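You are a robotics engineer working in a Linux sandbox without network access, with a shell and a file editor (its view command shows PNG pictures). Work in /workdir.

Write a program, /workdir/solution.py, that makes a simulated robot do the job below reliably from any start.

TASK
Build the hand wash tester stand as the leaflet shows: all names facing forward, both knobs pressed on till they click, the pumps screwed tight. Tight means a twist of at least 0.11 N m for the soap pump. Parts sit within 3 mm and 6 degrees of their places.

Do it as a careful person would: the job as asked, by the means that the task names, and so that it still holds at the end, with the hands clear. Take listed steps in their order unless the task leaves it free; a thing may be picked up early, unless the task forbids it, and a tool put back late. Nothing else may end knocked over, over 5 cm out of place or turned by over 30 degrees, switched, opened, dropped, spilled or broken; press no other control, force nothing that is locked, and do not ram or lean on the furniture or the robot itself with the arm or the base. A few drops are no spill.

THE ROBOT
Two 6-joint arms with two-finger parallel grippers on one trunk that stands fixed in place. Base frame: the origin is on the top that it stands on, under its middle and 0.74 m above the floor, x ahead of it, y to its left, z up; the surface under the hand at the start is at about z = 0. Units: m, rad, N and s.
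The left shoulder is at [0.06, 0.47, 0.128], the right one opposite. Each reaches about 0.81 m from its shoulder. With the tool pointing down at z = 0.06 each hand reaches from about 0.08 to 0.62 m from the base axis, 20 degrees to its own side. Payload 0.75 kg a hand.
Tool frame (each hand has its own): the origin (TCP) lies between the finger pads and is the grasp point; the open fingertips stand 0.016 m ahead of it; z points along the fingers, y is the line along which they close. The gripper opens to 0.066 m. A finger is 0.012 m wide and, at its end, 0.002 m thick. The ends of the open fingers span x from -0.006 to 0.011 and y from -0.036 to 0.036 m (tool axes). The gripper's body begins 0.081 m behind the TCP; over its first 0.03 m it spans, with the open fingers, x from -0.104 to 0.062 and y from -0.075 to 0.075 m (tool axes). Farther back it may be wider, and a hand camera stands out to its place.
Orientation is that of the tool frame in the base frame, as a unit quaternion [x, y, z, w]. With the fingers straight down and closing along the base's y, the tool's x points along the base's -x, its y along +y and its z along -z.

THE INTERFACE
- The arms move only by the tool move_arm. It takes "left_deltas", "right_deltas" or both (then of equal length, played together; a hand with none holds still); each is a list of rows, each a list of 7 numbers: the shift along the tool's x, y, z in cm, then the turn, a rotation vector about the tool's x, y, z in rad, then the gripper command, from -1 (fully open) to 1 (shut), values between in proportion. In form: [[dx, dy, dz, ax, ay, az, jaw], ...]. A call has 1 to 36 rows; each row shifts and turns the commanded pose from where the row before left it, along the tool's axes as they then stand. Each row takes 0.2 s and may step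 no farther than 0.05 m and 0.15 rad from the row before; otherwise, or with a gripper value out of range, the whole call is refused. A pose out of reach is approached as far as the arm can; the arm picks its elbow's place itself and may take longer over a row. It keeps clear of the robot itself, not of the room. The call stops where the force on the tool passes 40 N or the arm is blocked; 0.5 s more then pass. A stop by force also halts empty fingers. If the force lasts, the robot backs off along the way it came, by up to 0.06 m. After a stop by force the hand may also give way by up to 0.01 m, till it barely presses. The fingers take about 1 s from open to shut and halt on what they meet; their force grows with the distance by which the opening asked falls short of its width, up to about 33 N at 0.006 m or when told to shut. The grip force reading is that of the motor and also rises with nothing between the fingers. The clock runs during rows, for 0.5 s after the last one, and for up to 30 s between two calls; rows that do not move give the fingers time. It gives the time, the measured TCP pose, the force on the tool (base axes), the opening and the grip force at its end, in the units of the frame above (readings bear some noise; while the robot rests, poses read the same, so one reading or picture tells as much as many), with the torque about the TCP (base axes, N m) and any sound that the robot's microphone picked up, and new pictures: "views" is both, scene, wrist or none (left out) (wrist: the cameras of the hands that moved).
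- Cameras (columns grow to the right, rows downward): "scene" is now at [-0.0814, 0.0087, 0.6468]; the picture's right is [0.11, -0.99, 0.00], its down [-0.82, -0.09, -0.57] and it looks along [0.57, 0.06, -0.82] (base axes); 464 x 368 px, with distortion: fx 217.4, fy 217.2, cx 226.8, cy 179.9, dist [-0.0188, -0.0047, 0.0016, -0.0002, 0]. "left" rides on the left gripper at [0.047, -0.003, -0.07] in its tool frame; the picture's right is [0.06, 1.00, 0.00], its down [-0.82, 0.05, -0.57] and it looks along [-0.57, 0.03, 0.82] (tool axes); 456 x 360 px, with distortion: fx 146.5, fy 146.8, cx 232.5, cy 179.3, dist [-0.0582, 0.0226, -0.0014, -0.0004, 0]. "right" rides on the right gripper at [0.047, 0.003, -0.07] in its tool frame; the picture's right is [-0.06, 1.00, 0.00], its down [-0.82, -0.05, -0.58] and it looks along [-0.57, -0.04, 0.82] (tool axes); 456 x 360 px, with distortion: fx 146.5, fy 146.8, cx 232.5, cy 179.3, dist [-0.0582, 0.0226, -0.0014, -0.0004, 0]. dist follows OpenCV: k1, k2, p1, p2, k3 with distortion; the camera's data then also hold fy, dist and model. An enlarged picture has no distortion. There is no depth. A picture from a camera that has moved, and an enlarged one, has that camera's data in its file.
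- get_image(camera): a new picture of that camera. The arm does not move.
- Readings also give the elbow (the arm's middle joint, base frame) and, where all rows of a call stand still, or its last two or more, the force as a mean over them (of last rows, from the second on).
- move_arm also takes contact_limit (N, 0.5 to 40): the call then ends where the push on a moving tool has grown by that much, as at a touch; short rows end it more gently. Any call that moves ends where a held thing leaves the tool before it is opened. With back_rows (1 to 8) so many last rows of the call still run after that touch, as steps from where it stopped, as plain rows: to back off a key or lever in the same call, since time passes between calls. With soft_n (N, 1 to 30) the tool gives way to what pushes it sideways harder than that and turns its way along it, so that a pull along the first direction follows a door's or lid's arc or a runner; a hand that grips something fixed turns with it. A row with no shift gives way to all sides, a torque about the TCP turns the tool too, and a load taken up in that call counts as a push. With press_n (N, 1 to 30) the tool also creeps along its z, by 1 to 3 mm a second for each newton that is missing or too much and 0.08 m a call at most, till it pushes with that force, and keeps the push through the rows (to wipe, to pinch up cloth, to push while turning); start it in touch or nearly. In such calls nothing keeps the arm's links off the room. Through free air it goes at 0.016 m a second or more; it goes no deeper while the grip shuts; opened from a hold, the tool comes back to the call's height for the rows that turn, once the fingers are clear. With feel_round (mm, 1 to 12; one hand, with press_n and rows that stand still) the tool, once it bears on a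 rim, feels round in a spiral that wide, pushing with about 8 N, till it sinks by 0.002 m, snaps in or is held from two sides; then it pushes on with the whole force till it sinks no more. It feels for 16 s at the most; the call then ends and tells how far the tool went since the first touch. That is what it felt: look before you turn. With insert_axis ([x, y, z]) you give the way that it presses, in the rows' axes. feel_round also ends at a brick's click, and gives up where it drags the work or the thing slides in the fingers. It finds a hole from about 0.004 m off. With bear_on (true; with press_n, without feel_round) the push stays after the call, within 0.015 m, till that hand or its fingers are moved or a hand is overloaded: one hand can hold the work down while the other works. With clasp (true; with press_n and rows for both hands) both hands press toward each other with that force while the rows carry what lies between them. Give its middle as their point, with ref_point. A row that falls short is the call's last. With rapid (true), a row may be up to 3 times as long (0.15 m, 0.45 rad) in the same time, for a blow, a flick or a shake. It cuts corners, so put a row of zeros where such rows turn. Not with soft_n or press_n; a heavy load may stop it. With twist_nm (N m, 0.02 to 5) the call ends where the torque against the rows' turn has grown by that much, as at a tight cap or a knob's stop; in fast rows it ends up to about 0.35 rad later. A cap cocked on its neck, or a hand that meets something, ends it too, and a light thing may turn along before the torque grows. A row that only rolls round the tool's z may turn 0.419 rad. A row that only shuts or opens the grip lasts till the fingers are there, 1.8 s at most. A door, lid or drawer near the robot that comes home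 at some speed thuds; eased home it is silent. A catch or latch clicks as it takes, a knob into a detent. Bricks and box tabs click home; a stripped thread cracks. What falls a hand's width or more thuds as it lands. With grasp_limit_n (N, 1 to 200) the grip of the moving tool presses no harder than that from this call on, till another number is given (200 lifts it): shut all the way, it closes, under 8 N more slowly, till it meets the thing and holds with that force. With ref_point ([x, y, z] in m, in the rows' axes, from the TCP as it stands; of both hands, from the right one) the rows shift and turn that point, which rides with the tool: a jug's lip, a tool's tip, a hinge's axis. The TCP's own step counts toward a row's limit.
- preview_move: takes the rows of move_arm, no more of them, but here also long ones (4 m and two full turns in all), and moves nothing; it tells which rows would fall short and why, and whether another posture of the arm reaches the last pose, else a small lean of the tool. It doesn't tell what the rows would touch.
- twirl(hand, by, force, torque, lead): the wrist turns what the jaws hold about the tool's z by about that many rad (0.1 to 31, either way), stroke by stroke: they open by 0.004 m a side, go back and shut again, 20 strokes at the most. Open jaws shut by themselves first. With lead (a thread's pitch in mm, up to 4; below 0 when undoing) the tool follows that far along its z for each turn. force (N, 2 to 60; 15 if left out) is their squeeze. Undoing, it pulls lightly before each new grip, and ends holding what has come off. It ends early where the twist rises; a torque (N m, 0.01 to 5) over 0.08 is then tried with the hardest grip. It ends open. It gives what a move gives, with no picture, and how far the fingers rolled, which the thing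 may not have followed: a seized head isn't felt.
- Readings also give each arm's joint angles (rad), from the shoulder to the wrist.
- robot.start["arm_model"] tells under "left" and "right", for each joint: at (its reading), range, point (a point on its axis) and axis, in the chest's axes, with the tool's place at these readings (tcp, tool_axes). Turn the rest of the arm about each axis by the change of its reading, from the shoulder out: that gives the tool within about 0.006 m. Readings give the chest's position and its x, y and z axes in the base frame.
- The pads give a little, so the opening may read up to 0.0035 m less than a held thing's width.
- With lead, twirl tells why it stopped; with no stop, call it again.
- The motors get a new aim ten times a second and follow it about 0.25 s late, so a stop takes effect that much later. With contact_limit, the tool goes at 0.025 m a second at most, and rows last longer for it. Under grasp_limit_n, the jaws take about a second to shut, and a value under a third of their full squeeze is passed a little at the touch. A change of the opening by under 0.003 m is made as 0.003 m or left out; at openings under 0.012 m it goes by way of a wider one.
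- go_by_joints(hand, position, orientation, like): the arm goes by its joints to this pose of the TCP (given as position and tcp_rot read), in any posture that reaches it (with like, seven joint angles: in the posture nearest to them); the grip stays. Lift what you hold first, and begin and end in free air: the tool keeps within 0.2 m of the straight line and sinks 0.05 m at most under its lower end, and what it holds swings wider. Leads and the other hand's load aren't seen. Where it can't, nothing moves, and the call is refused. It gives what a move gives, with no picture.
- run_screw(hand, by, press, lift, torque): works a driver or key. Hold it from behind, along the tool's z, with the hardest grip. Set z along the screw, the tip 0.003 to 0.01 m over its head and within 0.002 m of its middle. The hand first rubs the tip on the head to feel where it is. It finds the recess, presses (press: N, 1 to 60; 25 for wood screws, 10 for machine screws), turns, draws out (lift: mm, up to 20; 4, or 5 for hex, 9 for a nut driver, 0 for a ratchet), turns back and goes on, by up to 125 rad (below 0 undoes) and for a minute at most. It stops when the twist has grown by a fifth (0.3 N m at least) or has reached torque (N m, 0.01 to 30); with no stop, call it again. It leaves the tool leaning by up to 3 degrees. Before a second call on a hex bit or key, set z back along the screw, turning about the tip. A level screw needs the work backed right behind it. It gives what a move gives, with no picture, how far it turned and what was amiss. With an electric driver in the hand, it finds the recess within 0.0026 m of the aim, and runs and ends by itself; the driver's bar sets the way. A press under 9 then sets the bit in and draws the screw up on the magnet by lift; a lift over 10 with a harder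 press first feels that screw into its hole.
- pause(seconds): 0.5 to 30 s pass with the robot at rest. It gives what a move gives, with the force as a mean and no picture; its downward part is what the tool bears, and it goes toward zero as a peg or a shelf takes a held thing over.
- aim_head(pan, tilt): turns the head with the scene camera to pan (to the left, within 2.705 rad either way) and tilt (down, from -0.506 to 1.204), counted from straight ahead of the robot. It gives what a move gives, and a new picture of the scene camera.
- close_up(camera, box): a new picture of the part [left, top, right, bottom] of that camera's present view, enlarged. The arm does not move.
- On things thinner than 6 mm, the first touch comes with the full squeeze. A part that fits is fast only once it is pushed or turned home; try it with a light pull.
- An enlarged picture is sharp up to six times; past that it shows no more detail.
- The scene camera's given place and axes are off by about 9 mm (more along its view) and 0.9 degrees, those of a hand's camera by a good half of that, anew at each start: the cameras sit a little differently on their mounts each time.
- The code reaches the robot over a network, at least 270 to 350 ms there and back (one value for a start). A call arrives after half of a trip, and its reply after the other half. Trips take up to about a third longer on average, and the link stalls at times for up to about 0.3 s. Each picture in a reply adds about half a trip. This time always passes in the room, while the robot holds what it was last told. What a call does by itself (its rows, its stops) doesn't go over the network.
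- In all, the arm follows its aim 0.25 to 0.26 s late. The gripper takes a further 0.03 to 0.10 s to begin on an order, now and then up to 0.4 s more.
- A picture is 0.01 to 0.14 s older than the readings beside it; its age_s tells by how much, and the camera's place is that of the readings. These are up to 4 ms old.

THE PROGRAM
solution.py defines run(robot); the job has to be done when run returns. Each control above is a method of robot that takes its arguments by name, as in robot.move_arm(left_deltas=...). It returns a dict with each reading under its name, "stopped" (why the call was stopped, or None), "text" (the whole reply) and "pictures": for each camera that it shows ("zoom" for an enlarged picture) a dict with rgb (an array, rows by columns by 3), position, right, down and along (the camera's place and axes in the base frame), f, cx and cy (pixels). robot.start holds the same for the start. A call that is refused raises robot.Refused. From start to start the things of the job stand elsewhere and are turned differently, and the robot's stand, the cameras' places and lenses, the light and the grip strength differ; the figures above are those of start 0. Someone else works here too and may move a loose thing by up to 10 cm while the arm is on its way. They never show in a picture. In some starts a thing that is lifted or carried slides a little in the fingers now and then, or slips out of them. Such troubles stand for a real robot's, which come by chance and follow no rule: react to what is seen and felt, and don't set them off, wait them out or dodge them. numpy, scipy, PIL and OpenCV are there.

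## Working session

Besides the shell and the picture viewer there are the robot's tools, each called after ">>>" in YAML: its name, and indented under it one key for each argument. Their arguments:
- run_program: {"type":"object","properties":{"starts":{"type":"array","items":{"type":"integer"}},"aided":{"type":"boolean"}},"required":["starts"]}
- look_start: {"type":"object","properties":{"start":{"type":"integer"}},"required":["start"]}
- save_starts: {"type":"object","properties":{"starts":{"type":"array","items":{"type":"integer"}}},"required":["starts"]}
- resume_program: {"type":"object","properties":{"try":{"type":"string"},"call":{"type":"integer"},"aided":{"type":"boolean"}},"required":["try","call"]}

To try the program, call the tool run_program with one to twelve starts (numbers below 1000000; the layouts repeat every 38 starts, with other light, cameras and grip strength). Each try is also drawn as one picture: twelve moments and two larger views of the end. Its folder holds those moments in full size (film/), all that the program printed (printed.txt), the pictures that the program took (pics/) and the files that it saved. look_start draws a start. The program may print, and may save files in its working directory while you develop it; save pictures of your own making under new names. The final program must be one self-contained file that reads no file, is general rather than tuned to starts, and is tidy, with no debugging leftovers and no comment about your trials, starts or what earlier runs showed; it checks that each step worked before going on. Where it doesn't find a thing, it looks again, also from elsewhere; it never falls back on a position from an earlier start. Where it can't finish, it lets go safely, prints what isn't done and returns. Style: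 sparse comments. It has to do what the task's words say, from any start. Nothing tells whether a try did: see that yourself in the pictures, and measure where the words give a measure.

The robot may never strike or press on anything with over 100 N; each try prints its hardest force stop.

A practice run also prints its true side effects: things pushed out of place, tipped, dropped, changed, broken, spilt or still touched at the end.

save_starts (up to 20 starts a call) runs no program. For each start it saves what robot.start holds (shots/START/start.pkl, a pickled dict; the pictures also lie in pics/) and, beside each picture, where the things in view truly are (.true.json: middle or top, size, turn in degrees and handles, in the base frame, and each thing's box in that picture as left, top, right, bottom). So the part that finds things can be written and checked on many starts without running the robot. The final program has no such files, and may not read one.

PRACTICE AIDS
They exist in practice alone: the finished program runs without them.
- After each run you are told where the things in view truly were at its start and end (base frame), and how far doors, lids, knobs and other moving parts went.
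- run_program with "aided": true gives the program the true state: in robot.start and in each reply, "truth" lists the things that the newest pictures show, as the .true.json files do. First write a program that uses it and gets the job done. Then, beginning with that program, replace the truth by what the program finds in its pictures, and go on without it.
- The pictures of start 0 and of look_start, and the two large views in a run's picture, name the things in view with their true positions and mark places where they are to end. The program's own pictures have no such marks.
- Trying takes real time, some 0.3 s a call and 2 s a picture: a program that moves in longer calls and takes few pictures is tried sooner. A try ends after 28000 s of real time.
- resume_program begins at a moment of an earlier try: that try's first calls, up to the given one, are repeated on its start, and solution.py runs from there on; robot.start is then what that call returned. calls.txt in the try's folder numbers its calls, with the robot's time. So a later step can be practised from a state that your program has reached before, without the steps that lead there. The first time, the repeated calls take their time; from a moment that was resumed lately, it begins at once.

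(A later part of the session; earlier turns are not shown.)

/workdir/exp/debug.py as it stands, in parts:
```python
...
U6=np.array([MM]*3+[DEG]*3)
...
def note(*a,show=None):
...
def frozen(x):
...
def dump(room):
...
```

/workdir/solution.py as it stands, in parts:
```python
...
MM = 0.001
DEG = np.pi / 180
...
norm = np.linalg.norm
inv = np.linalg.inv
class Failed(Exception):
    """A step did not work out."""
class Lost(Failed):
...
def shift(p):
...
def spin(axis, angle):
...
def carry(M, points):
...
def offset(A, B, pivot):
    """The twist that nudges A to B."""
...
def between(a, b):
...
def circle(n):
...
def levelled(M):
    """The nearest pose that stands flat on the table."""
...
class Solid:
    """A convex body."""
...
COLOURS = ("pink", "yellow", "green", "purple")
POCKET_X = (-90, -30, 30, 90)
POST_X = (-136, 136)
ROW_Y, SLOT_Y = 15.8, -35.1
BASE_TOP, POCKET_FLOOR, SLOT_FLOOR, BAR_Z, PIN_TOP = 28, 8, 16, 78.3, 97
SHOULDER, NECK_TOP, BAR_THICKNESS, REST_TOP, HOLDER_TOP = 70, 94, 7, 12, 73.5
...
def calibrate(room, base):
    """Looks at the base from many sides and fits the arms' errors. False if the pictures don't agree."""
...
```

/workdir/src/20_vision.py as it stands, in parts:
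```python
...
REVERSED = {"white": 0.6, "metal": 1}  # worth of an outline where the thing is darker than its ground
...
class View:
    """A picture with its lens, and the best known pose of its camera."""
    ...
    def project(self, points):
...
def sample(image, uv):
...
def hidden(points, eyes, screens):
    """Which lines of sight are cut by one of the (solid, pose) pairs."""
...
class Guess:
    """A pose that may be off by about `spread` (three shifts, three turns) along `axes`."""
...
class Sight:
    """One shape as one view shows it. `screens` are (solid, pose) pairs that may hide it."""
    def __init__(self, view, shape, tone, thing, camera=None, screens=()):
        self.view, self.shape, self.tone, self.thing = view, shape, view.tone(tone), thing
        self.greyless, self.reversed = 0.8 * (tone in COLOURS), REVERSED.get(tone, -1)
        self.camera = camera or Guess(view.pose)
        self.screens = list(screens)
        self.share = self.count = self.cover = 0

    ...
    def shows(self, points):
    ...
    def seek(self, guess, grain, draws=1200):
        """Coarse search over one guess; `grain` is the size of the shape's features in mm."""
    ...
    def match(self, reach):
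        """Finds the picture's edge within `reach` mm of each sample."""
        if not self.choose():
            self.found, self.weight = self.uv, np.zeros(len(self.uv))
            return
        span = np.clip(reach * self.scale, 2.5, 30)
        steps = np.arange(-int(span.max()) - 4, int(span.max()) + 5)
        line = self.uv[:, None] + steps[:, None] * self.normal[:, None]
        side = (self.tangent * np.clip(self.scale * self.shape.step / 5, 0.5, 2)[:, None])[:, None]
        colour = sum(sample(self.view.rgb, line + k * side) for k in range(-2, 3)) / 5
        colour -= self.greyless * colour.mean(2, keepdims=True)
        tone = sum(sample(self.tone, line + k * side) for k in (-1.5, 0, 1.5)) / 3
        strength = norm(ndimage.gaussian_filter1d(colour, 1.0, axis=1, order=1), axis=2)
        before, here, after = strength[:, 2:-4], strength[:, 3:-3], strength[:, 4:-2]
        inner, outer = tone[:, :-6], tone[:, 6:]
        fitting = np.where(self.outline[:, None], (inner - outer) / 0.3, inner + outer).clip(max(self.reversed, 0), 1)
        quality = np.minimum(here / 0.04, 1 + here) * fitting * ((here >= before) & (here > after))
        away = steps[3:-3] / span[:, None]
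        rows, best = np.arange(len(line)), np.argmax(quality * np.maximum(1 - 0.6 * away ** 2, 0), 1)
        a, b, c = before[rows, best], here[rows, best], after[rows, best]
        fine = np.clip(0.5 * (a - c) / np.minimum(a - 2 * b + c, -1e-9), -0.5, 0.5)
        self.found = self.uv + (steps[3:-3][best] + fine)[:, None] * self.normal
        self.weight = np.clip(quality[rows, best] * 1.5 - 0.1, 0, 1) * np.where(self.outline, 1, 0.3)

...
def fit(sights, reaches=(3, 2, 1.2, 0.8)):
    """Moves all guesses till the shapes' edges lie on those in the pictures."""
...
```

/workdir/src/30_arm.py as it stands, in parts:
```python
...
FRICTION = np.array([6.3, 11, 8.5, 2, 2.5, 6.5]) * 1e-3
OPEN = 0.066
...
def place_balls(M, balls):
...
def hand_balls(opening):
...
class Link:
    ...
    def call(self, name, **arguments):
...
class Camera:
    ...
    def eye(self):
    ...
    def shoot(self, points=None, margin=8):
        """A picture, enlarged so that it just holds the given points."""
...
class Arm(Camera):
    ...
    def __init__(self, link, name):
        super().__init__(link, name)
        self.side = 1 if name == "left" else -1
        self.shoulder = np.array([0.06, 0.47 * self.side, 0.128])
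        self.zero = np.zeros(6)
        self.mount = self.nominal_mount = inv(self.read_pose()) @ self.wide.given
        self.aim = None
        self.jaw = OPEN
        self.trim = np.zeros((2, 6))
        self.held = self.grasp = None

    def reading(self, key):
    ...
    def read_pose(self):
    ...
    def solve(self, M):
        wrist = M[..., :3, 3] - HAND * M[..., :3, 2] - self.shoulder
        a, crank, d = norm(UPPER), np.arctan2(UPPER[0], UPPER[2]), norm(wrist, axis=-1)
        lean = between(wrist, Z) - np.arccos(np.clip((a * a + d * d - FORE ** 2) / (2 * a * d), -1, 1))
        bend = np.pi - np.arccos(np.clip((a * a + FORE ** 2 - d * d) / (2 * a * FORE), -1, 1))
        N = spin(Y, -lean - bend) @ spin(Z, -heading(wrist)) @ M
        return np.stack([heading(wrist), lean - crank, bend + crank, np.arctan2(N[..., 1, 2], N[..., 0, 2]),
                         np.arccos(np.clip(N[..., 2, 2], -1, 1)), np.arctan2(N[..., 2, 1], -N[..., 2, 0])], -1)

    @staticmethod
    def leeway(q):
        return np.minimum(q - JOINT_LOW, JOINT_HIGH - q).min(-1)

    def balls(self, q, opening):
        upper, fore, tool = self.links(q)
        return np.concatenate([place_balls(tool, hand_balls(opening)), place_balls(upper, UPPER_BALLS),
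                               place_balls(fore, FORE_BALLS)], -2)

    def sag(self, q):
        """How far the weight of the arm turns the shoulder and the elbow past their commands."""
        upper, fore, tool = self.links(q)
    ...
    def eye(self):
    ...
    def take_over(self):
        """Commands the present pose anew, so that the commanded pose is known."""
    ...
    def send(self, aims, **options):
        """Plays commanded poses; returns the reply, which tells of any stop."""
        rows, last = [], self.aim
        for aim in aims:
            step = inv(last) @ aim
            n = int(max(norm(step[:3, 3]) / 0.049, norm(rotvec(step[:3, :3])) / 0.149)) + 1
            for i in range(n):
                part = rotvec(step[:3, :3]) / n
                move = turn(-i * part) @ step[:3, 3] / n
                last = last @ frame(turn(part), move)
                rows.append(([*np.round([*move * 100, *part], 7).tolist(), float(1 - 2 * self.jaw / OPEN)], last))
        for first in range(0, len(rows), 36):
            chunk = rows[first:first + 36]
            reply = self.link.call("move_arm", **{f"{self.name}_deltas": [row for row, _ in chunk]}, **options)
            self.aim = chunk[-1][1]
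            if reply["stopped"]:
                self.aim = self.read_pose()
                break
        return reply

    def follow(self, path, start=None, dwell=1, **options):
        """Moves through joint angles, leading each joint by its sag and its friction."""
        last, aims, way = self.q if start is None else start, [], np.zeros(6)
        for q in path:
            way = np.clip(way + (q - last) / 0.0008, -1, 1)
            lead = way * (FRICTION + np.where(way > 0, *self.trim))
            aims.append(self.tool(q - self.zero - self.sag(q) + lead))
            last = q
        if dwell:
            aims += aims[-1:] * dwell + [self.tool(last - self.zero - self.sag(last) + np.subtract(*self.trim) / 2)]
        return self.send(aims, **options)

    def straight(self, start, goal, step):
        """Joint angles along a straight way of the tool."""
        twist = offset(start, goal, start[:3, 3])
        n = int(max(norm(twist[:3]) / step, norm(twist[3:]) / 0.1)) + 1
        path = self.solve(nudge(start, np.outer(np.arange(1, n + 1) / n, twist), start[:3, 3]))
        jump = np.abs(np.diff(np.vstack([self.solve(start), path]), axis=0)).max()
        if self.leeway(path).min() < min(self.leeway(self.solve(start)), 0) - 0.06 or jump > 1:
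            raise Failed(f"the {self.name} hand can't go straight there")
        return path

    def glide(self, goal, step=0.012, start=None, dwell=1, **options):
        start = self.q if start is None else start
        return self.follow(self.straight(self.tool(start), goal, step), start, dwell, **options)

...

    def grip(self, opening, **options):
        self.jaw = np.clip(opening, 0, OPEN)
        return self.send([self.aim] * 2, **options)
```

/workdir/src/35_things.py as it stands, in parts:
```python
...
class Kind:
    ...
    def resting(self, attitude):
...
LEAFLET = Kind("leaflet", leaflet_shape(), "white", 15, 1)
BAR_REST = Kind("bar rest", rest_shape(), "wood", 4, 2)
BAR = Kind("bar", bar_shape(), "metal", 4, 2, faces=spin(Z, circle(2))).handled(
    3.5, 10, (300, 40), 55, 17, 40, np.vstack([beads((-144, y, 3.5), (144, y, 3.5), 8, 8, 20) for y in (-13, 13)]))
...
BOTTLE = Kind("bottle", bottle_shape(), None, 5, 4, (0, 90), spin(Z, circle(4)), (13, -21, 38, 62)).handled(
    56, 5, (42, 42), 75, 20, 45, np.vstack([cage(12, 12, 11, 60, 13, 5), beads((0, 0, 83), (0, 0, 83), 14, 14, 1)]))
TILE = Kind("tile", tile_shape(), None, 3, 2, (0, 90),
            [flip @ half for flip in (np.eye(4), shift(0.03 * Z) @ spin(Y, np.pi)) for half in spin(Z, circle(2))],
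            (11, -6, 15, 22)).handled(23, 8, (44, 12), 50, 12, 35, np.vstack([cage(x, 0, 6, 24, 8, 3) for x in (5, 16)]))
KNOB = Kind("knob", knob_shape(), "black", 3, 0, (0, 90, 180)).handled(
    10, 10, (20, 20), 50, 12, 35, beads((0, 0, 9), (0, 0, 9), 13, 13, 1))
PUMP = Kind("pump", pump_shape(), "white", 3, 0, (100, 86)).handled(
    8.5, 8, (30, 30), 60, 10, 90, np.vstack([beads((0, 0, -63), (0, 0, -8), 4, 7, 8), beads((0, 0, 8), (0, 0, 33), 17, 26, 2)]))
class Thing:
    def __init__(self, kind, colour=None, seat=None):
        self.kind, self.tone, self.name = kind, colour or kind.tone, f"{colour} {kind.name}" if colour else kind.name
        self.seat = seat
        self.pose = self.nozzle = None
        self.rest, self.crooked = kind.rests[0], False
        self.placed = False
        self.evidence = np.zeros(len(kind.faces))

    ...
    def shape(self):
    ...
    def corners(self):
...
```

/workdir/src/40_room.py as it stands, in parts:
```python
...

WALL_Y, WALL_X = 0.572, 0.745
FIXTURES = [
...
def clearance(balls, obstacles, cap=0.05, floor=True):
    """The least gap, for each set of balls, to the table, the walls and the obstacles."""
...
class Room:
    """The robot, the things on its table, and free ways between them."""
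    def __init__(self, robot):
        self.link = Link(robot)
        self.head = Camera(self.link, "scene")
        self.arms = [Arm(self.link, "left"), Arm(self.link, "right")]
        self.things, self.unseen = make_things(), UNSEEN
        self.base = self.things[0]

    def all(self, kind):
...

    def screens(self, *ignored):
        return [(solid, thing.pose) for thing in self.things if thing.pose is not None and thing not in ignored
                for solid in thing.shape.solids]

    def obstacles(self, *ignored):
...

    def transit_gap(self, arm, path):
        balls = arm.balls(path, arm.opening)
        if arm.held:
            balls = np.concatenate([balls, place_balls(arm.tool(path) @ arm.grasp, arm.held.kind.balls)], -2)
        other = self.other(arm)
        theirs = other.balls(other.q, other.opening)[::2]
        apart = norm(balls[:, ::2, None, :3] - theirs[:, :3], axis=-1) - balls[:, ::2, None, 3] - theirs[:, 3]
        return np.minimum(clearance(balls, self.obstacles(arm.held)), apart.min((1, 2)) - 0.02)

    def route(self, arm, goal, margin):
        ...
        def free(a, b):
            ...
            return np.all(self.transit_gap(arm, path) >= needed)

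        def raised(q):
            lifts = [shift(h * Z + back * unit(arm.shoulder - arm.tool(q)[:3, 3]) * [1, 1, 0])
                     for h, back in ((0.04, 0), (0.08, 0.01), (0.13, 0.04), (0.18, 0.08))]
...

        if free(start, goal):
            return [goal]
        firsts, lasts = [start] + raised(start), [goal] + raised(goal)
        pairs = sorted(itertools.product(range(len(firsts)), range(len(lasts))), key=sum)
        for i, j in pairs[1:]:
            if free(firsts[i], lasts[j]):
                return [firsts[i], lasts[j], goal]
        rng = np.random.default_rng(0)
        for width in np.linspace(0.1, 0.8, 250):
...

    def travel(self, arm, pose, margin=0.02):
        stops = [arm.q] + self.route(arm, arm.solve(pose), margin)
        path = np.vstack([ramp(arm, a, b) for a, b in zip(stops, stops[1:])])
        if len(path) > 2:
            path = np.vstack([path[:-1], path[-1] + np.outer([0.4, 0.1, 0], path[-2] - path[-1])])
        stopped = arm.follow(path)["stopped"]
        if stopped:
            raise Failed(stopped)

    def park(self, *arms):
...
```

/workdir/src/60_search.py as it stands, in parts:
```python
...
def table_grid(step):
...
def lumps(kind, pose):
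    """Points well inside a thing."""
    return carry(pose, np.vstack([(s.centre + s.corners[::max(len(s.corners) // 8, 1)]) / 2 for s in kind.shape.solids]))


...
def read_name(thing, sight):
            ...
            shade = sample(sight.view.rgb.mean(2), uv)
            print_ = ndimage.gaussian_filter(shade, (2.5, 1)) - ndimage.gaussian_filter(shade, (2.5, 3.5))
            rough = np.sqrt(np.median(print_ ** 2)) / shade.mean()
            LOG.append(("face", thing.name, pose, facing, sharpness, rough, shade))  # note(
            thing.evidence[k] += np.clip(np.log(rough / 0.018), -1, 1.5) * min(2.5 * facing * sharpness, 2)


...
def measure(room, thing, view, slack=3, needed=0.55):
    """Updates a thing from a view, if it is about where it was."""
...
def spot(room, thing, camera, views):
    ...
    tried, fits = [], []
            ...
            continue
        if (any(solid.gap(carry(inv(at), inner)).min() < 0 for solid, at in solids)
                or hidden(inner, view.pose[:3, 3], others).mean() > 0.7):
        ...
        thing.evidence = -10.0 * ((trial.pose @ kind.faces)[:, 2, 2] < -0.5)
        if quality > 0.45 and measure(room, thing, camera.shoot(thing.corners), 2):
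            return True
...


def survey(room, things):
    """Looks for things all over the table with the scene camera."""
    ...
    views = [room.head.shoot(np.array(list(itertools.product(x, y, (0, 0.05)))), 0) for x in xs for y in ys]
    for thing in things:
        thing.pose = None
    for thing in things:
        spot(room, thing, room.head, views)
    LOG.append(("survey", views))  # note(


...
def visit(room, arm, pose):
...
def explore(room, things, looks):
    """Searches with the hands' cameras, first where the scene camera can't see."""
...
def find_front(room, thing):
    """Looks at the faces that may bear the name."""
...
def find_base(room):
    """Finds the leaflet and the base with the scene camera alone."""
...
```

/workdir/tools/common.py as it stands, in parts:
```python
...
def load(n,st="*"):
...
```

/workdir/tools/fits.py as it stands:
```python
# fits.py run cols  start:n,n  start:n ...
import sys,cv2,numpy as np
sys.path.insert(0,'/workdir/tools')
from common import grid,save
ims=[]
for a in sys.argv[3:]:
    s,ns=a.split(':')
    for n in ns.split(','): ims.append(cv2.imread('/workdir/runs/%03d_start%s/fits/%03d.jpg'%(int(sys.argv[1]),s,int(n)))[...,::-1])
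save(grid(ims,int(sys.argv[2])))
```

View /workdir/view/a.png

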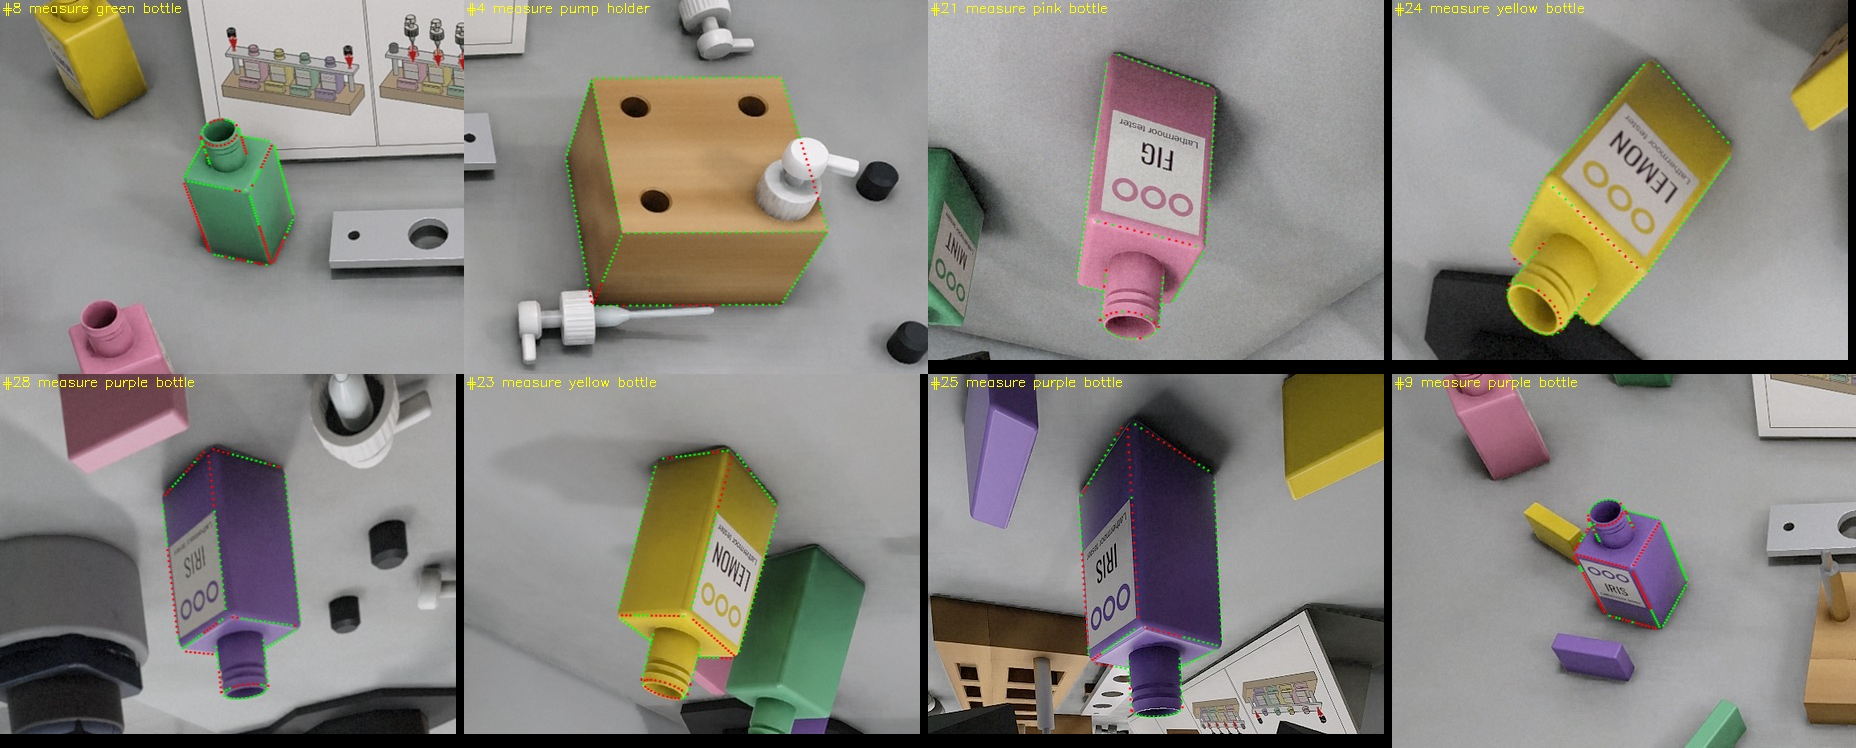

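```bash
cd /workdir; python - <<'E'
p='src/20_vision.py'; s=open(p).read()
s=s.replace("""        colour -= self.greyless * colour.mean(2, keepdims=True)
""","""        if self.coloured:
            light = colour[:, len(steps) // 2 - 4:len(steps) // 2].mean((1, 2), keepdims=True)
            colour = (colour - 0.9 * self.outline[:, None, None] * colour.mean(2, keepdims=True)) / (0.08 + 0.5 * light)
""")
s=s.replace("self.greyless, self.reversed = 0.8 * (tone in COLOURS), REVERSED","self.coloured, self.reversed = tone in COLOURS, REVERSED")
s=s.replace("""        fitting = np.where(self.outline[:, None], (inner - outer) / 0.3, inner + outer)""","""        crease = 2 * np.minimum(inner, outer) - 1 if self.coloured else inner + outer
        fitting = np.where(self.outline[:, None], (inner - outer) / 0.3, crease)""")
open(p,'w').write(s)
p='src/60_search.py'; s=open(p).read()
s=s.replace("rough = np.sqrt(np.median(print_ ** 2)) / shade.mean()","rough = np.percentile(np.abs(strokes), 80) / shade.mean() + 1e-6").replace("print_ =","strokes =")
s=s.replace("np.clip(np.log(rough / 0.018), -1, 1.5)","np.clip(2 * np.log(rough / 0.034), -1, 1.5)")
s=s.replace("solid.gap(carry(inv(at), inner)).min() < 0","solid.gap(carry(inv(at), inner[:8])).min() < 0")
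s=s.replace("s.corners[::max(len(s.corners) // 8, 1)]","s.corners[::len(s.corners) // 8]")
s=s.replace("camera.shoot(thing.corners), 2):","camera.shoot(thing.corners), 2, 0.62):")
s=s.replace("""    for thing in things:
        thing.pose = None
    for thing in things:
        spot(room, thing, room.head, views)
""","""    for thing in things:
        spot(room, thing, room.head, views)
""")
s=s.rstrip('\n')+'''


def refresh(room, wanted):
    """Checks that the loose things are where they were, and looks for the ones that aren't."""
    room.park()
    before, room.picture = room.picture, room.head.shoot()
    loose = [thing for thing in room.things if not thing.placed and thing.kind not in (LEAFLET, BAR_REST)]
    for thing in loose if before else ():
        if thing.pose is None or hidden(thing.corners, room.head.eye()[:3, 3], room.screens(thing)).mean() > 0.6:
            continue
        uv = room.picture.project(thing.corners)
        patch = np.stack(np.meshgrid(*np.linspace(uv.min(0) - 2, uv.max(0) + 2, 30).T), -1)
        alike = np.corrcoef([sample(view.rgb, patch).ravel() for view in (before, room.picture)])[0, 1]
        if not alike > 0.9 and not measure(room, thing, room.head.shoot(thing.corners), 5, 0.5):
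            thing.pose = None
    missing = [thing for thing in loose if thing.pose is None]
    if any(not thing.sought or thing in wanted for thing in missing):
        survey(room, missing)
        room.unseen = []
        explore(room, missing, 4)
    for thing in loose:
        thing.sought = thing.pose is None
    room.follow_base()


'''
open(p,'w').write(s)
p='src/35_things.py'; s=open(p).read()
s=s.replace("self.placed = False\n","self.placed = self.sought = False\n        self.failures = 0\n")
open(p,'w').write(s)
p='src/40_room.py'; s=open(p).read()
s=s.replace("        self.base = self.things[0]\n","        self.base, self.picture = self.things[0], None\n")
s=s.replace("""    def screens(self""","""    def follow_base(self):
        for thing in self.things:
            if thing.placed and self.base.pose is not None:
                thing.pose = self.base.pose @ thing.seat

    def screens(self""")
s=s.replace("""        if free(start, goal):
            return [goal]
        firsts, lasts = [start] + raised(start), [goal] + raised(goal)
        pairs = sorted(itertools.product(range(len(firsts)), range(len(lasts))), key=sum)
        for i, j in pairs[1:]:
            if free(firsts[i], lasts[j]):
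                return [firsts[i], lasts[j], goal]
""","""        def detour(q):
            height = self.moving_balls(arm, q)[:, 2].min()
            return height + 3 * far * max(CRUISE - height, 0)

        far = norm((arm.tool(start) - arm.tool(goal))[:2, 3]) > 0.06
        firsts, lasts = [start] + raised(start), [goal] + raised(goal)
        for first, last in sorted(itertools.product(firsts, lasts), key=lambda pair: sum(map(detour, pair))):
            if free(first, last):
                return [first, last, goal]
""")
s=s.replace("""    def transit_gap(self, arm, path):
        balls = arm.balls(path, arm.opening)
""","""    @staticmethod
    def moving_balls(arm, path):
        balls = arm.balls(path, max(arm.opening, arm.jaw))
""").replace("""        other = self.other(arm)
        theirs""","""        return balls

    def transit_gap(self, arm, path):
        balls, other = self.moving_balls(arm, path), self.other(arm)
        theirs""")
s=s.replace("WALL_Y, WALL_X = 0.572, 0.745","WALL_Y, WALL_X, CRUISE = 0.572, 0.745, 0.12")
s=s.replace("for a, b in zip(stops, stops[1:])])","for a, b in zip(stops, stops[1:]) if (a != b).any()] + stops[-1:])[:-1]")
s=s.replace("""        stopped = arm.follow(path)["stopped"]
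        if stopped:
            raise Failed(stopped)
""","""        arm.follow(path)
""")
open(p,'w').write(s)
p='src/30_arm.py'; s=open(p).read()
s=s.replace("self.trim = np.zeros((2, 6))","self.bias = np.zeros(6)")
s=s.replace('''"""Plays commanded poses; returns the reply, which tells of any stop."""''','''"""Plays commanded poses. A stop is a failure, unless the options ask for one."""''')
s=s.replace("""                self.aim = self.read_pose()
                break
""","""                self.aim = self.read_pose()
                if not options:
                    raise Failed(reply["stopped"])
                break
""")
a=s.index("    def follow"); b=s.index("    def straight")
s=s[:a]+'''    def command(self, q):
        return q - self.zero - self.sag(q) + self.bias

    def follow(self, path, dwell=1, **options):
        """Moves through joint angles, leading each joint by its sag and its friction."""
        last, aims, way = self.q, [], np.zeros(6)
        for q in path:
            way = np.clip(way + (q - last) / 0.002, -1, 1)
            aims.append(self.tool(self.command(q) + way * FRICTION))
            last = q
        return self.send(aims + aims[-1:] * dwell + [self.tool(self.command(last))], **options)

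'''+s[b:]
a=s.index("    def glide"); b=s.index("    def grip")
s=s[:a]+'''    def glide(self, *goals, step=0.012, start=None, **options):
        stops = [self.pose if start is None else start, *goals]
        return self.follow(np.vstack([self.straight(a, b, step) for a, b in zip(stops, goals)]), **options)

    def learn(self, goal):
        """Takes up what the last free move missed its goal by."""
        self.bias = np.clip(self.bias + 0.8 * (self.solve(goal) - self.q), -0.025, 0.025)

    def arrive(self, goal):
        """Comes down to a pose with each joint always moving the same way, which makes its friction repeat."""
        top = shift(0.012 * Z) @ goal
        q, up = self.solve(goal), self.solve(top)
        way = np.where(q - up > -0.001, 1, -1)
        for _ in range(3):
            self.follow(np.vstack([self.straight(self.pose, top, 0.008)[:-1], up - np.outer([7, 7, 3], way) * 1e-3,
                                   np.linspace(up, q, 5)]), dwell=2)
            note("arrive", offset(goal, self.pose, goal[:3, 3]) / U6, self.bias * 1000)
            self.learn(goal)
            if norm((self.pose - goal)[:2, 3]) < 0.6 * MM:
                return

'''+s[b:]
s=s.replace("""        return self.send([self.aim] * 2, **options)""","""        return self.send([self.aim] * 3, **options)""")
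open(p,'w').write(s)
E
cat > src/70_plan.py <<'E'
# ---------------------------------------------------------------- choosing grasps

SLACK = 0.014


def way_out(kind, pose):
    """The lift that frees a thing from where it rests."""
    return pose[:3, 2] * kind.hover if pose[2, 2] > 0.9 else 0.04 * Z


def usable_grasps(thing):
    """The grasps in which the hand touches the thing with its pads alone."""
    kind, usable = thing.kind, []
    for width in set(kind.widths[kind.widths < OPEN]):
        picks = np.flatnonzero(kind.widths == width)
        hands = inv(kind.grasps[picks]) @ shift(np.outer([0, -0.01, -0.025], Z))[:, None]
        gaps = clearance(place_balls(hands, hand_balls(width + 0.004)), [(s, np.eye(4)) for s in thing.shape.solids], floor=False)
        usable += list(picks[gaps.min(0) > 0])
    return np.array(usable, int)


def merits(room, arm, thing, poses, picks):
    """How good each grasp is for taking or leaving the thing at each pose; -inf where it can't be done."""
    kind = thing.kind
    tools = poses[:, None] @ inv(kind.grasps[picks])
    merit = np.full(tools.shape[:2], -np.inf)
    level = np.abs(tools[..., 2, 1]) < (0.5 if thing.crooked and kind.sides else 0.2)
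    for width in set(kind.widths[picks]):
        chosen = level & (tools[..., 2, 2] < -0.1) & (kind.widths[picks] == width)
        if not chosen.any():
            continue
        _, first, copies = np.unique(tools[chosen].round(4).reshape(-1, 16) + 0.0, True, True, axis=0)
        tool, lift = tools[chosen][first], way_out(kind, poses[0])
        q = arm.solve(np.array([tool @ shift(-f * kind.standoff * Z) for f in (0, 0.25, 0.55, 1)]
                               + [shift(f * lift) @ tool for f in (0.5, 1)]))
        leeway = np.minimum(arm.leeway(q).min(0), 0.9 - np.abs(q - q[0]).max((0, 2)))
        gap = np.full(len(tool), -1.0)
        if (leeway > 0.06).any():
            balls = arm.balls(q[:, leeway > 0.06], width + SLACK) * [1, 1, 1, 1.15]
            gap[leeway > 0.06] = clearance(balls, room.obstacles(thing), 0.012).min(0)
        worth = (np.log(np.maximum(gap, 1e-4) / 0.012) + 0.5 * np.log(np.clip(leeway, 1e-3, 0.35) / 0.35)
                 - 0.7 * between(tool[:, :3, 2], -Z) ** 2 - 3 * np.abs(tool[:, 2, 1]) - 0.1 * np.abs(q[0, :, 3])
                 - 0.3 * (tool @ arm.mount)[:, 2, 2] - 0.5 * (width < 0.015))
        merit[chosen] = np.where(gap > 0.001, worth, -np.inf)[copies.ravel()]
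    return merit


def best_carry(room, thing, takes, poses):
    """For each pose the best way to bring the thing there: (merit, arm, grasp's number)."""
    best = [(-np.inf, None, None)] * len(poses)
    for arm, (picks, taking) in takes.items():
        if len(picks):
            total = merits(room, arm, thing, poses, picks) + taking
            best = [max(old, (row.max(), arm, picks[row.argmax()]), key=lambda way: way[0]) for old, row in zip(best, total)]
    return best


def feasible(room, thing, poses):
    """For each arm the grasps that work at any of the poses, and their merits."""
    picks, ways = usable_grasps(thing), {}
    for arm in room.arms:
        merit = merits(room, arm, thing, poses, picks).max(0)
        ways[arm] = picks[merit > -np.inf], merit[merit > -np.inf]
    return ways


def free_spots(room, thing):
    """Places to set a thing down, those first that both arms reach well."""
    points, radius = table_grid(0.02), thing.kind.radius
    balls = np.append(points + 0.02 * Z, np.full((len(points), 1), 0.7 * radius if thing.kind is BOTTLE else radius), 1)
    gaps = clearance(balls[:, None], room.obstacles(thing), floor=False)
    reach = np.max([norm(points - arm.shoulder, axis=1) for arm in room.arms], 0)
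    spots = []
    for k in np.argsort(np.maximum(reach, 0.55) - 3 * gaps):
        if gaps[k] > 0.015 and points[k, 0] > 0.09 and all(norm(points[k] - other) > 0.05 for other in spots):
            spots.append(points[k])
    return spots[:14]


def staging_poses(thing, spot, rest):
    poses = shift(spot) @ spin(Z, circle(12)) @ rest
    return poses if carry(rest, thing.shape.corners)[:, 2].min() > -0.004 else poses[:0]


def plan_detour(room, thing, takes, goals):
    """Where to set a thing down so that it can be taken anew and brought to its place: (arm, grasp, pose)."""
    kind, wants, options = thing.kind, feasible(room, thing, goals), []
    rests = [rest for rest in kind.rests if rest[2, 3] < 0.01 or rest[2, 2] < 0.9]
    rests = [kind.resting(rest @ face) for rest in rests[:1 if kind is PUMP else 2] for face in kind.faces]
    rests = list({tuple(rest[2].round(3)): rest for rest in rests}.values())
    for spot in free_spots(room, thing):
        for rest in rests:
            poses = staging_poses(thing, spot, rest)
            there = best_carry(room, thing, takes, poses) if len(poses) else []
            if any(arm for _, arm, _ in there):
                upright = rest[2, :3] @ goals[0, 2, :3]
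                options += [(merit + max(onward[0], -30) + 2 * upright, arm, pick, pose) for (merit, arm, pick), onward, pose
                            in zip(there, best_carry(room, thing, wants, poses), poses) if arm]
        if sum(option[0] > -6 for option in options) > 8:
            break
    if not options:
        raise Failed(f"no hand can take the {thing.name}")
    note("detour", max(o[0] for o in options), len(options))
    return max(options, key=lambda option: option[0])[1:]


E
cat > src/80_handling.py <<'E'
# ---------------------------------------------------------------- taking and placing

def take(room, arm, thing, pick):
    kind, grasp, width = thing.kind, thing.kind.grasps[pick], thing.kind.widths[pick]
    back = shift(-kind.standoff * Z)
    arm.jaw = OPEN
    visit(room, arm, thing.pose @ inv(grasp) @ back)
    if not measure(room, thing, arm.shoot(thing.corners, 25), 6, 0.5):
        raise Lost(thing)
    if pick not in usable_grasps(thing) or merits(room, arm, thing, thing.pose[None], np.array([pick])).max() == -np.inf:
        raise Failed(f"the {thing.name} needs another grasp")
    tool = thing.pose @ inv(grasp)
    near = tool @ shift(-0.008 * Z)
    arm.jaw = width + SLACK
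    arm.glide(tool @ shift(-0.85 * kind.standoff * Z), near, step=0.008, dwell=2)
    arm.learn(near)
    arm.glide(tool, start=near, step=0.003)
    note("at grasp", offset(tool, arm.pose, tool[:3, 3]) / U6)
    arm.grip(0)
    note("gripped", thing.name, arm.opening * 1000, arm.reading("gripper_force"))
    if not -0.005 < arm.opening - width < 0.003:
        let_go(room, arm, width + SLACK, kind.standoff)
        raise Failed(f"the fingers missed the {thing.name}")
    slid = carry(inv(arm.pose) @ thing.pose, kind.hold) - carry(grasp, kind.hold)
    arm.held, arm.grasp = thing, shift(slid * [1, 0, 1]) @ grasp
    lift, thing.pose, thing.placed = way_out(kind, thing.pose), None, False
    arm.glide(shift(lift) @ tool, step=0.008)


def let_go(room, arm, opening, distance):
    thing, arm.held = arm.held, None
    if thing:
        thing.pose = arm.pose @ arm.grasp
    arm.grip(opening)
    arm.glide(arm.pose @ shift(-distance * Z), step=0.01)
    arm.jaw = OPEN


def check_hold(arm):
    if arm.opening < arm.held.kind.widths.min() - 0.006:
        thing, arm.held = arm.held, None
        raise Failed(f"the {thing.name} slipped out of the fingers")


def see_base(room, view, screens=()):
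    """Updates the base's pose to what this view shows."""
    base = room.base
    guess = Guess(levelled(base.pose), (3, 3, 1.5, 0.5, 0.5, 1), view.tool[:3, 3] * [1, 1, 0.5])
    sight = Sight(view, base.shape, "wood", guess, screens=room.screens(base) + list(screens))
    sight.seek(guess, 3, 500)
    fit([sight])
    note("base", sight.share, sight.count, offset(base.pose, guess.pose, guess.pivot) / U6, np.sqrt(np.diag(guess.covariance)) / U6, show=[sight])
    if sight.outline.sum() > 25:
        if sight.share < 0.5:
            raise Failed("the base isn't where it was")
        base.pose = guess.pose
        room.follow_base()


def see_held(room, arm, view):
    """Updates how the held thing sits in the fingers."""
    check_hold(arm)
    thing, fits = arm.held, []
    pose = view.tool @ arm.grasp
    for loose in (1, 3):
        guess = Guess(pose, (1.5 * loose, 0.5, 1.5 * loose, 1, 2.5 * loose, 1), carry(pose, thing.kind.hold), view.tool[:3, :3])
        fits.append(Sight(view, thing.shape, thing.tone, guess, screens=room.screens()))
        fits[-1].seek(guess, 1.5 * loose, 600)
        fit(fits[-1:], (2, 1.2, 0.8))
        if fits[-1].share > 0.75:
            break
    sight = max(fits, key=lambda s: s.share + 0.08 * (s is fits[0]))
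    note("held", thing.name, [round(float(s.share), 2) for s in fits], sight.count, offset(arm.grasp, inv(view.tool) @ sight.thing.pose, carry(arm.grasp, thing.kind.hold)) / U6, show=[sight])
    if sight.share > 0.4:
        arm.grasp = inv(view.tool) @ sight.thing.pose
    return [(solid, view.tool @ arm.grasp) for solid in thing.shape.solids]


def line_up(room, arm, seat):
    """Brings the held thing to just above its seat, judging by the hand's camera. Returns the tool's pose when seated."""
    kind = arm.held.kind
    foot = kind.shape.solids[0].corners * [1, 1, 0]
    above = shift((kind.entry + 0.003) * Z)
    for look in range(7):
        view = arm.shoot()
        see_base(room, view, see_held(room, arm, view))
        goal = room.base.pose @ seat
        miss = norm((carry(inv(goal) @ view.tool @ arm.grasp, foot) - foot)[:, :2], axis=1).max()
        note("miss", miss * 1000)
        if look and miss < (0.5 + 0.15 * look) * MM:
            return
        if not look:
            top = goal @ shift(0.012 * Z) @ above @ inv(arm.grasp)
            arm.glide(goal @ shift(0.95 * kind.hover * Z) @ inv(arm.grasp), top, step=0.006, dwell=2)
            arm.learn(top)
        arm.arrive(goal @ above @ inv(arm.grasp))
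    raise Failed(f"the {arm.held.name} won't line up")


def height_over(room, arm, seat):
    return (inv(room.base.pose @ seat) @ arm.pose @ arm.grasp)[2, 3]


def insert(room, arm, seat):
    thing, kind = arm.held, arm.held.kind

    def tool_at(height):
        return room.base.pose @ seat @ shift(height * Z) @ inv(arm.grasp)

    visit(room, arm, tool_at(kind.hover))
    line_up(room, arm, seat)
    last = kind.entry + 0.003
    for height in np.linspace(last, -0.002, 5)[1:]:
        arm.glide(tool_at(height), start=tool_at(last), step=0.003)
        last = height
        note("down", height * 1000, offset(tool_at(0), arm.pose, carry(room.base.pose @ seat, np.zeros(3))) / U6, arm.reading("contact_force"), arm.link.state.get("sound"))
    arm.follow([arm.q])
    let_go(room, arm, arm.opening + SLACK, kind.standoff)


def set_down(room, arm, pose):
    thing, kind = arm.held, arm.held.kind
    visit(room, arm, shift(0.035 * Z) @ pose @ inv(arm.grasp))
    see_held(room, arm, arm.shoot())
    near = shift(0.008 * Z) @ pose @ inv(arm.grasp)
    arm.glide(near, step=0.006, dwell=2)
    arm.learn(near)
    arm.glide(shift(-0.0095 * Z) @ near, start=near, step=0.003)
    let_go(room, arm, arm.opening + SLACK, kind.standoff)
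    thing.pose, thing.rest, thing.crooked = pose, kind.resting(pose), False
    if not measure(room, thing, arm.shoot(thing.corners, 25), 5, 0.5):
        raise Lost(thing)


def free_seats(room, thing):
    """The poses on the base that the thing may end in."""
    kind = thing.kind
    if kind.sides:
        return thing.seat @ (kind.faces if kind is BAR else inv(kind.faces[[np.argmax(thing.evidence)]]))
    taken = [other.seat[0, 3] for other in room.all(kind) if other.placed]
    xs = [x for x in (POST_X if kind is KNOB else POCKET_X) if not np.isclose(x * MM, taken).any()]
    return np.concatenate([seat(x, ROW_Y, BAR_Z + BAR_THICKNESS + 7 * (kind is PUMP)) @ spin(Z, circle(16)) for x in xs])


def bring(room, thing):
    """Moves a thing to its seat, or else to a place from where that can be done."""
    if thing.pose is None:
        raise Failed(f"the {thing.name} is nowhere to be seen")
    find_front(room, thing)
    seats = free_seats(room, thing)
    goals, takes = room.base.pose @ seats, feasible(room, thing, thing.pose[None])
    ways = [(merit + 15 * norm(goal[:3, 3] - thing.middle), merit, arm, pick, seat) for (merit, arm, pick), goal, seat
            in zip(best_carry(room, thing, takes, goals), goals, seats) if arm]
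    if ways and thing.front_known:
        _, merit, arm, pick, seat = max(ways, key=lambda way: way[0])
        note("bring", thing.name, arm.name, merit, (thing.pose @ inv(thing.kind.grasps[pick]))[:3, 2], (room.base.pose @ seat @ inv(thing.kind.grasps[pick]))[:3, 2])
        take(room, arm, thing, pick)
        insert(room, arm, seat)
        thing.seat, thing.placed = seat, True
        room.follow_base()
    else:
        arm, pick, pose = plan_detour(room, thing, takes, goals)
        note("stage", thing.name, arm.name, pose[:3, 3])
        take(room, arm, thing, pick)
        set_down(room, arm, pose)


E
cat >> exp/debug.py <<'E'
_AK=('zero','mount','nominal_mount','aim','jaw','bias','grasp','wide')
def checkpoint(room):
    th=[{k:v for k,v in t.__dict__.items() if k!='kind'} for t in room.things]
    arms=[dict({k:frozen(getattr(a,k)) for k in _AK},held=room.things.index(a.held) if a.held else None) for a in room.arms]
    pickle.dump((th,arms,room.head.error,frozen(room.head.wide)),open('cp_%d.pkl'%_now[0],'wb')); note('CHECKPOINT',_now[0])
def thawed(d):
    v=View.__new__(View); v.__dict__.update(d); v.rgb=v.rgb.astype(np.float32); v.fingers=[(Solid(c),p) for c,p in d['fingers']]; v.maps={}; return v
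def restore(robot,run,call):
    th,arms,err,wide=pickle.load(open('/workdir/runs/%s/cp_%d.pkl'%(run,call),'rb'))
    class R: start=pickle.load(open('/workdir/shots/4/start.pkl','rb'))
    room=Room(R); room.link.robot=robot; room.link.state=robot.start; _now[0]=call
    room.link.call('pause',seconds=.5); room.unseen=[]
    for t,d in zip(room.things,th): t.__dict__.update(d)
    for a,d in zip(room.arms,arms): a.__dict__.update(d); a.wide=thawed(d['wide']); a.held=None if d['held'] is None else room.things[d['held']]
    room.head.error,room.head.wide=err,thawed(wide)
    return room
E
cat > exp/e7.py <<'E'
def run(robot):
    room=Room(robot)
    for a in room.arms: a.take_over()
    room.park()
    room.head.wide=View(room.link.call('aim_head',pan=0,tilt=1.0)['pictures']['scene'])
    assert find_base(room)
    room.base.pose=levelled(room.base.pose)
    print(calibrate(room,room.base))
    find_base(room)
    refresh(room,[]); room.all(BAR_REST)[0].pose=levelled(room.all(BAR)[0].pose)
    for t in room.all(BOTTLE)[::-1]+room.all(TILE)[::-1]+room.all(BAR):
        for i in range(3):
            if t.placed: break
            refresh(room,[t]); checkpoint(room)
            try: bring(room,t)
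            except Failed as f:
                note('FAILED',str(f)); print(f)
                if any(a.held for a in room.arms): raise
    refresh(room,[]); checkpoint(room); room.head.shoot(room.base.corners); dump(room)
E
cat src/*.py exp/debug.py exp/e7.py > solution.py
cat > /tmp/a.py <<'E'
exec(open('/workdir/tools/dev.py').read())
import os; os.chdir('/tmp/w'); exec(open('/workdir/exp/debug.py').read())
class R: start=pickle.load(open('/workdir/shots/4/start.pkl','rb'))
for st in (1,14):
  room=Room(R); room.unseen=[]
  for t,(n,p,ev) in zip(room.things,load(9,st)['things']): t.pose=p; t.evidence=ev
  for t in room.all(BOTTLE)[::-1]+room.all(TILE)[::-1]+room.all(BAR)+room.all(KNOB)+room.all(PUMP):
    t0=time.time(); seats=free_seats(room,t); goals=room.base.pose@seats; takes=feasible(room,t,t.pose[None]); B=best_carry(room,t,takes,goals)
    k=np.argmax([b[0]+15*norm(g[:3,3]-t.middle) for b,g in zip(B,goals)]); m,arm,pick=B[k]; tilt=lambda P:round(between((P@inv(t.kind.grasps[pick]))[:3,2],-Z)/DEG)
    if arm: print(t.name,arm.name,'%.1f'%m,tilt(t.pose),tilt(goals[k]),'%.1fs'%(time.time()-t0),end=' | ')
    else: arm,pick,pose=plan_detour(room,t,takes,goals); print(t.name,'DETOUR',arm.name,pose[:3,3],'%.1fs'%(time.time()-t0),end=' | ')
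    t.seat=seats[k]; t.placed=True; room.follow_base()
  print()
E
python /tmp/a.py
```

```text
Traceback (most recent call last):
  File "/tmp/a.py", line 8, in <module>
    t0=time.time(); seats=free_seats(room,t); goals=room.base.pose@seats; takes=feasible(room,t,t.pose[None]); B=best_carry(room,t,takes,goals)
                                                                                ~~~~~~~~^^^^^^^^^^^^^^^^^^^^^
  File "/workdir/src/70_plan.py", line 62, in feasible
    merit = merits(room, arm, thing, poses, picks).max(0)
            ~~~~~~^^^^^^^^^^^^^^^^^^^^^^^^^^^^^^^^
  File "/workdir/src/70_plan.py", line 34, in merits
    q = arm.solve(np.array([tool @ shift(-f * kind.standoff * Z) for f in (0, 0.25, 0.55, 1)]
  File "/workdir/src/30_arm.py", line 122, in solve
    N = spin(Y, -lean - bend) @ spin(Z, -heading(wrist)) @ M
        ~~~~^^^^^^^^^^^^^^^^^
  File "/workdir/src/00_head.py", line 51, in spin
    return frame(turn(np.multiply.outer(angle, axis)))
                 ~~~~^^^^^^^^^^^^^^^^^^^^^^^^^^^^^^^^
  File "/workdir/src/00_head.py", line 32, in turn
    return Rotation.from_rotvec(rotvec).as_matrix()
           ~~~~~~~~~~~~~~~~~~~~^^^^^^^^
  File "scipy/spatial/transform/_rotation.pyx", line 1280, in scipy.spatial.transform._rotation.Rotation.from_rotvec
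ValueError: Expected `rot_vec` to have shape (3,) or (N, 3), got (6, 68, 3)
```

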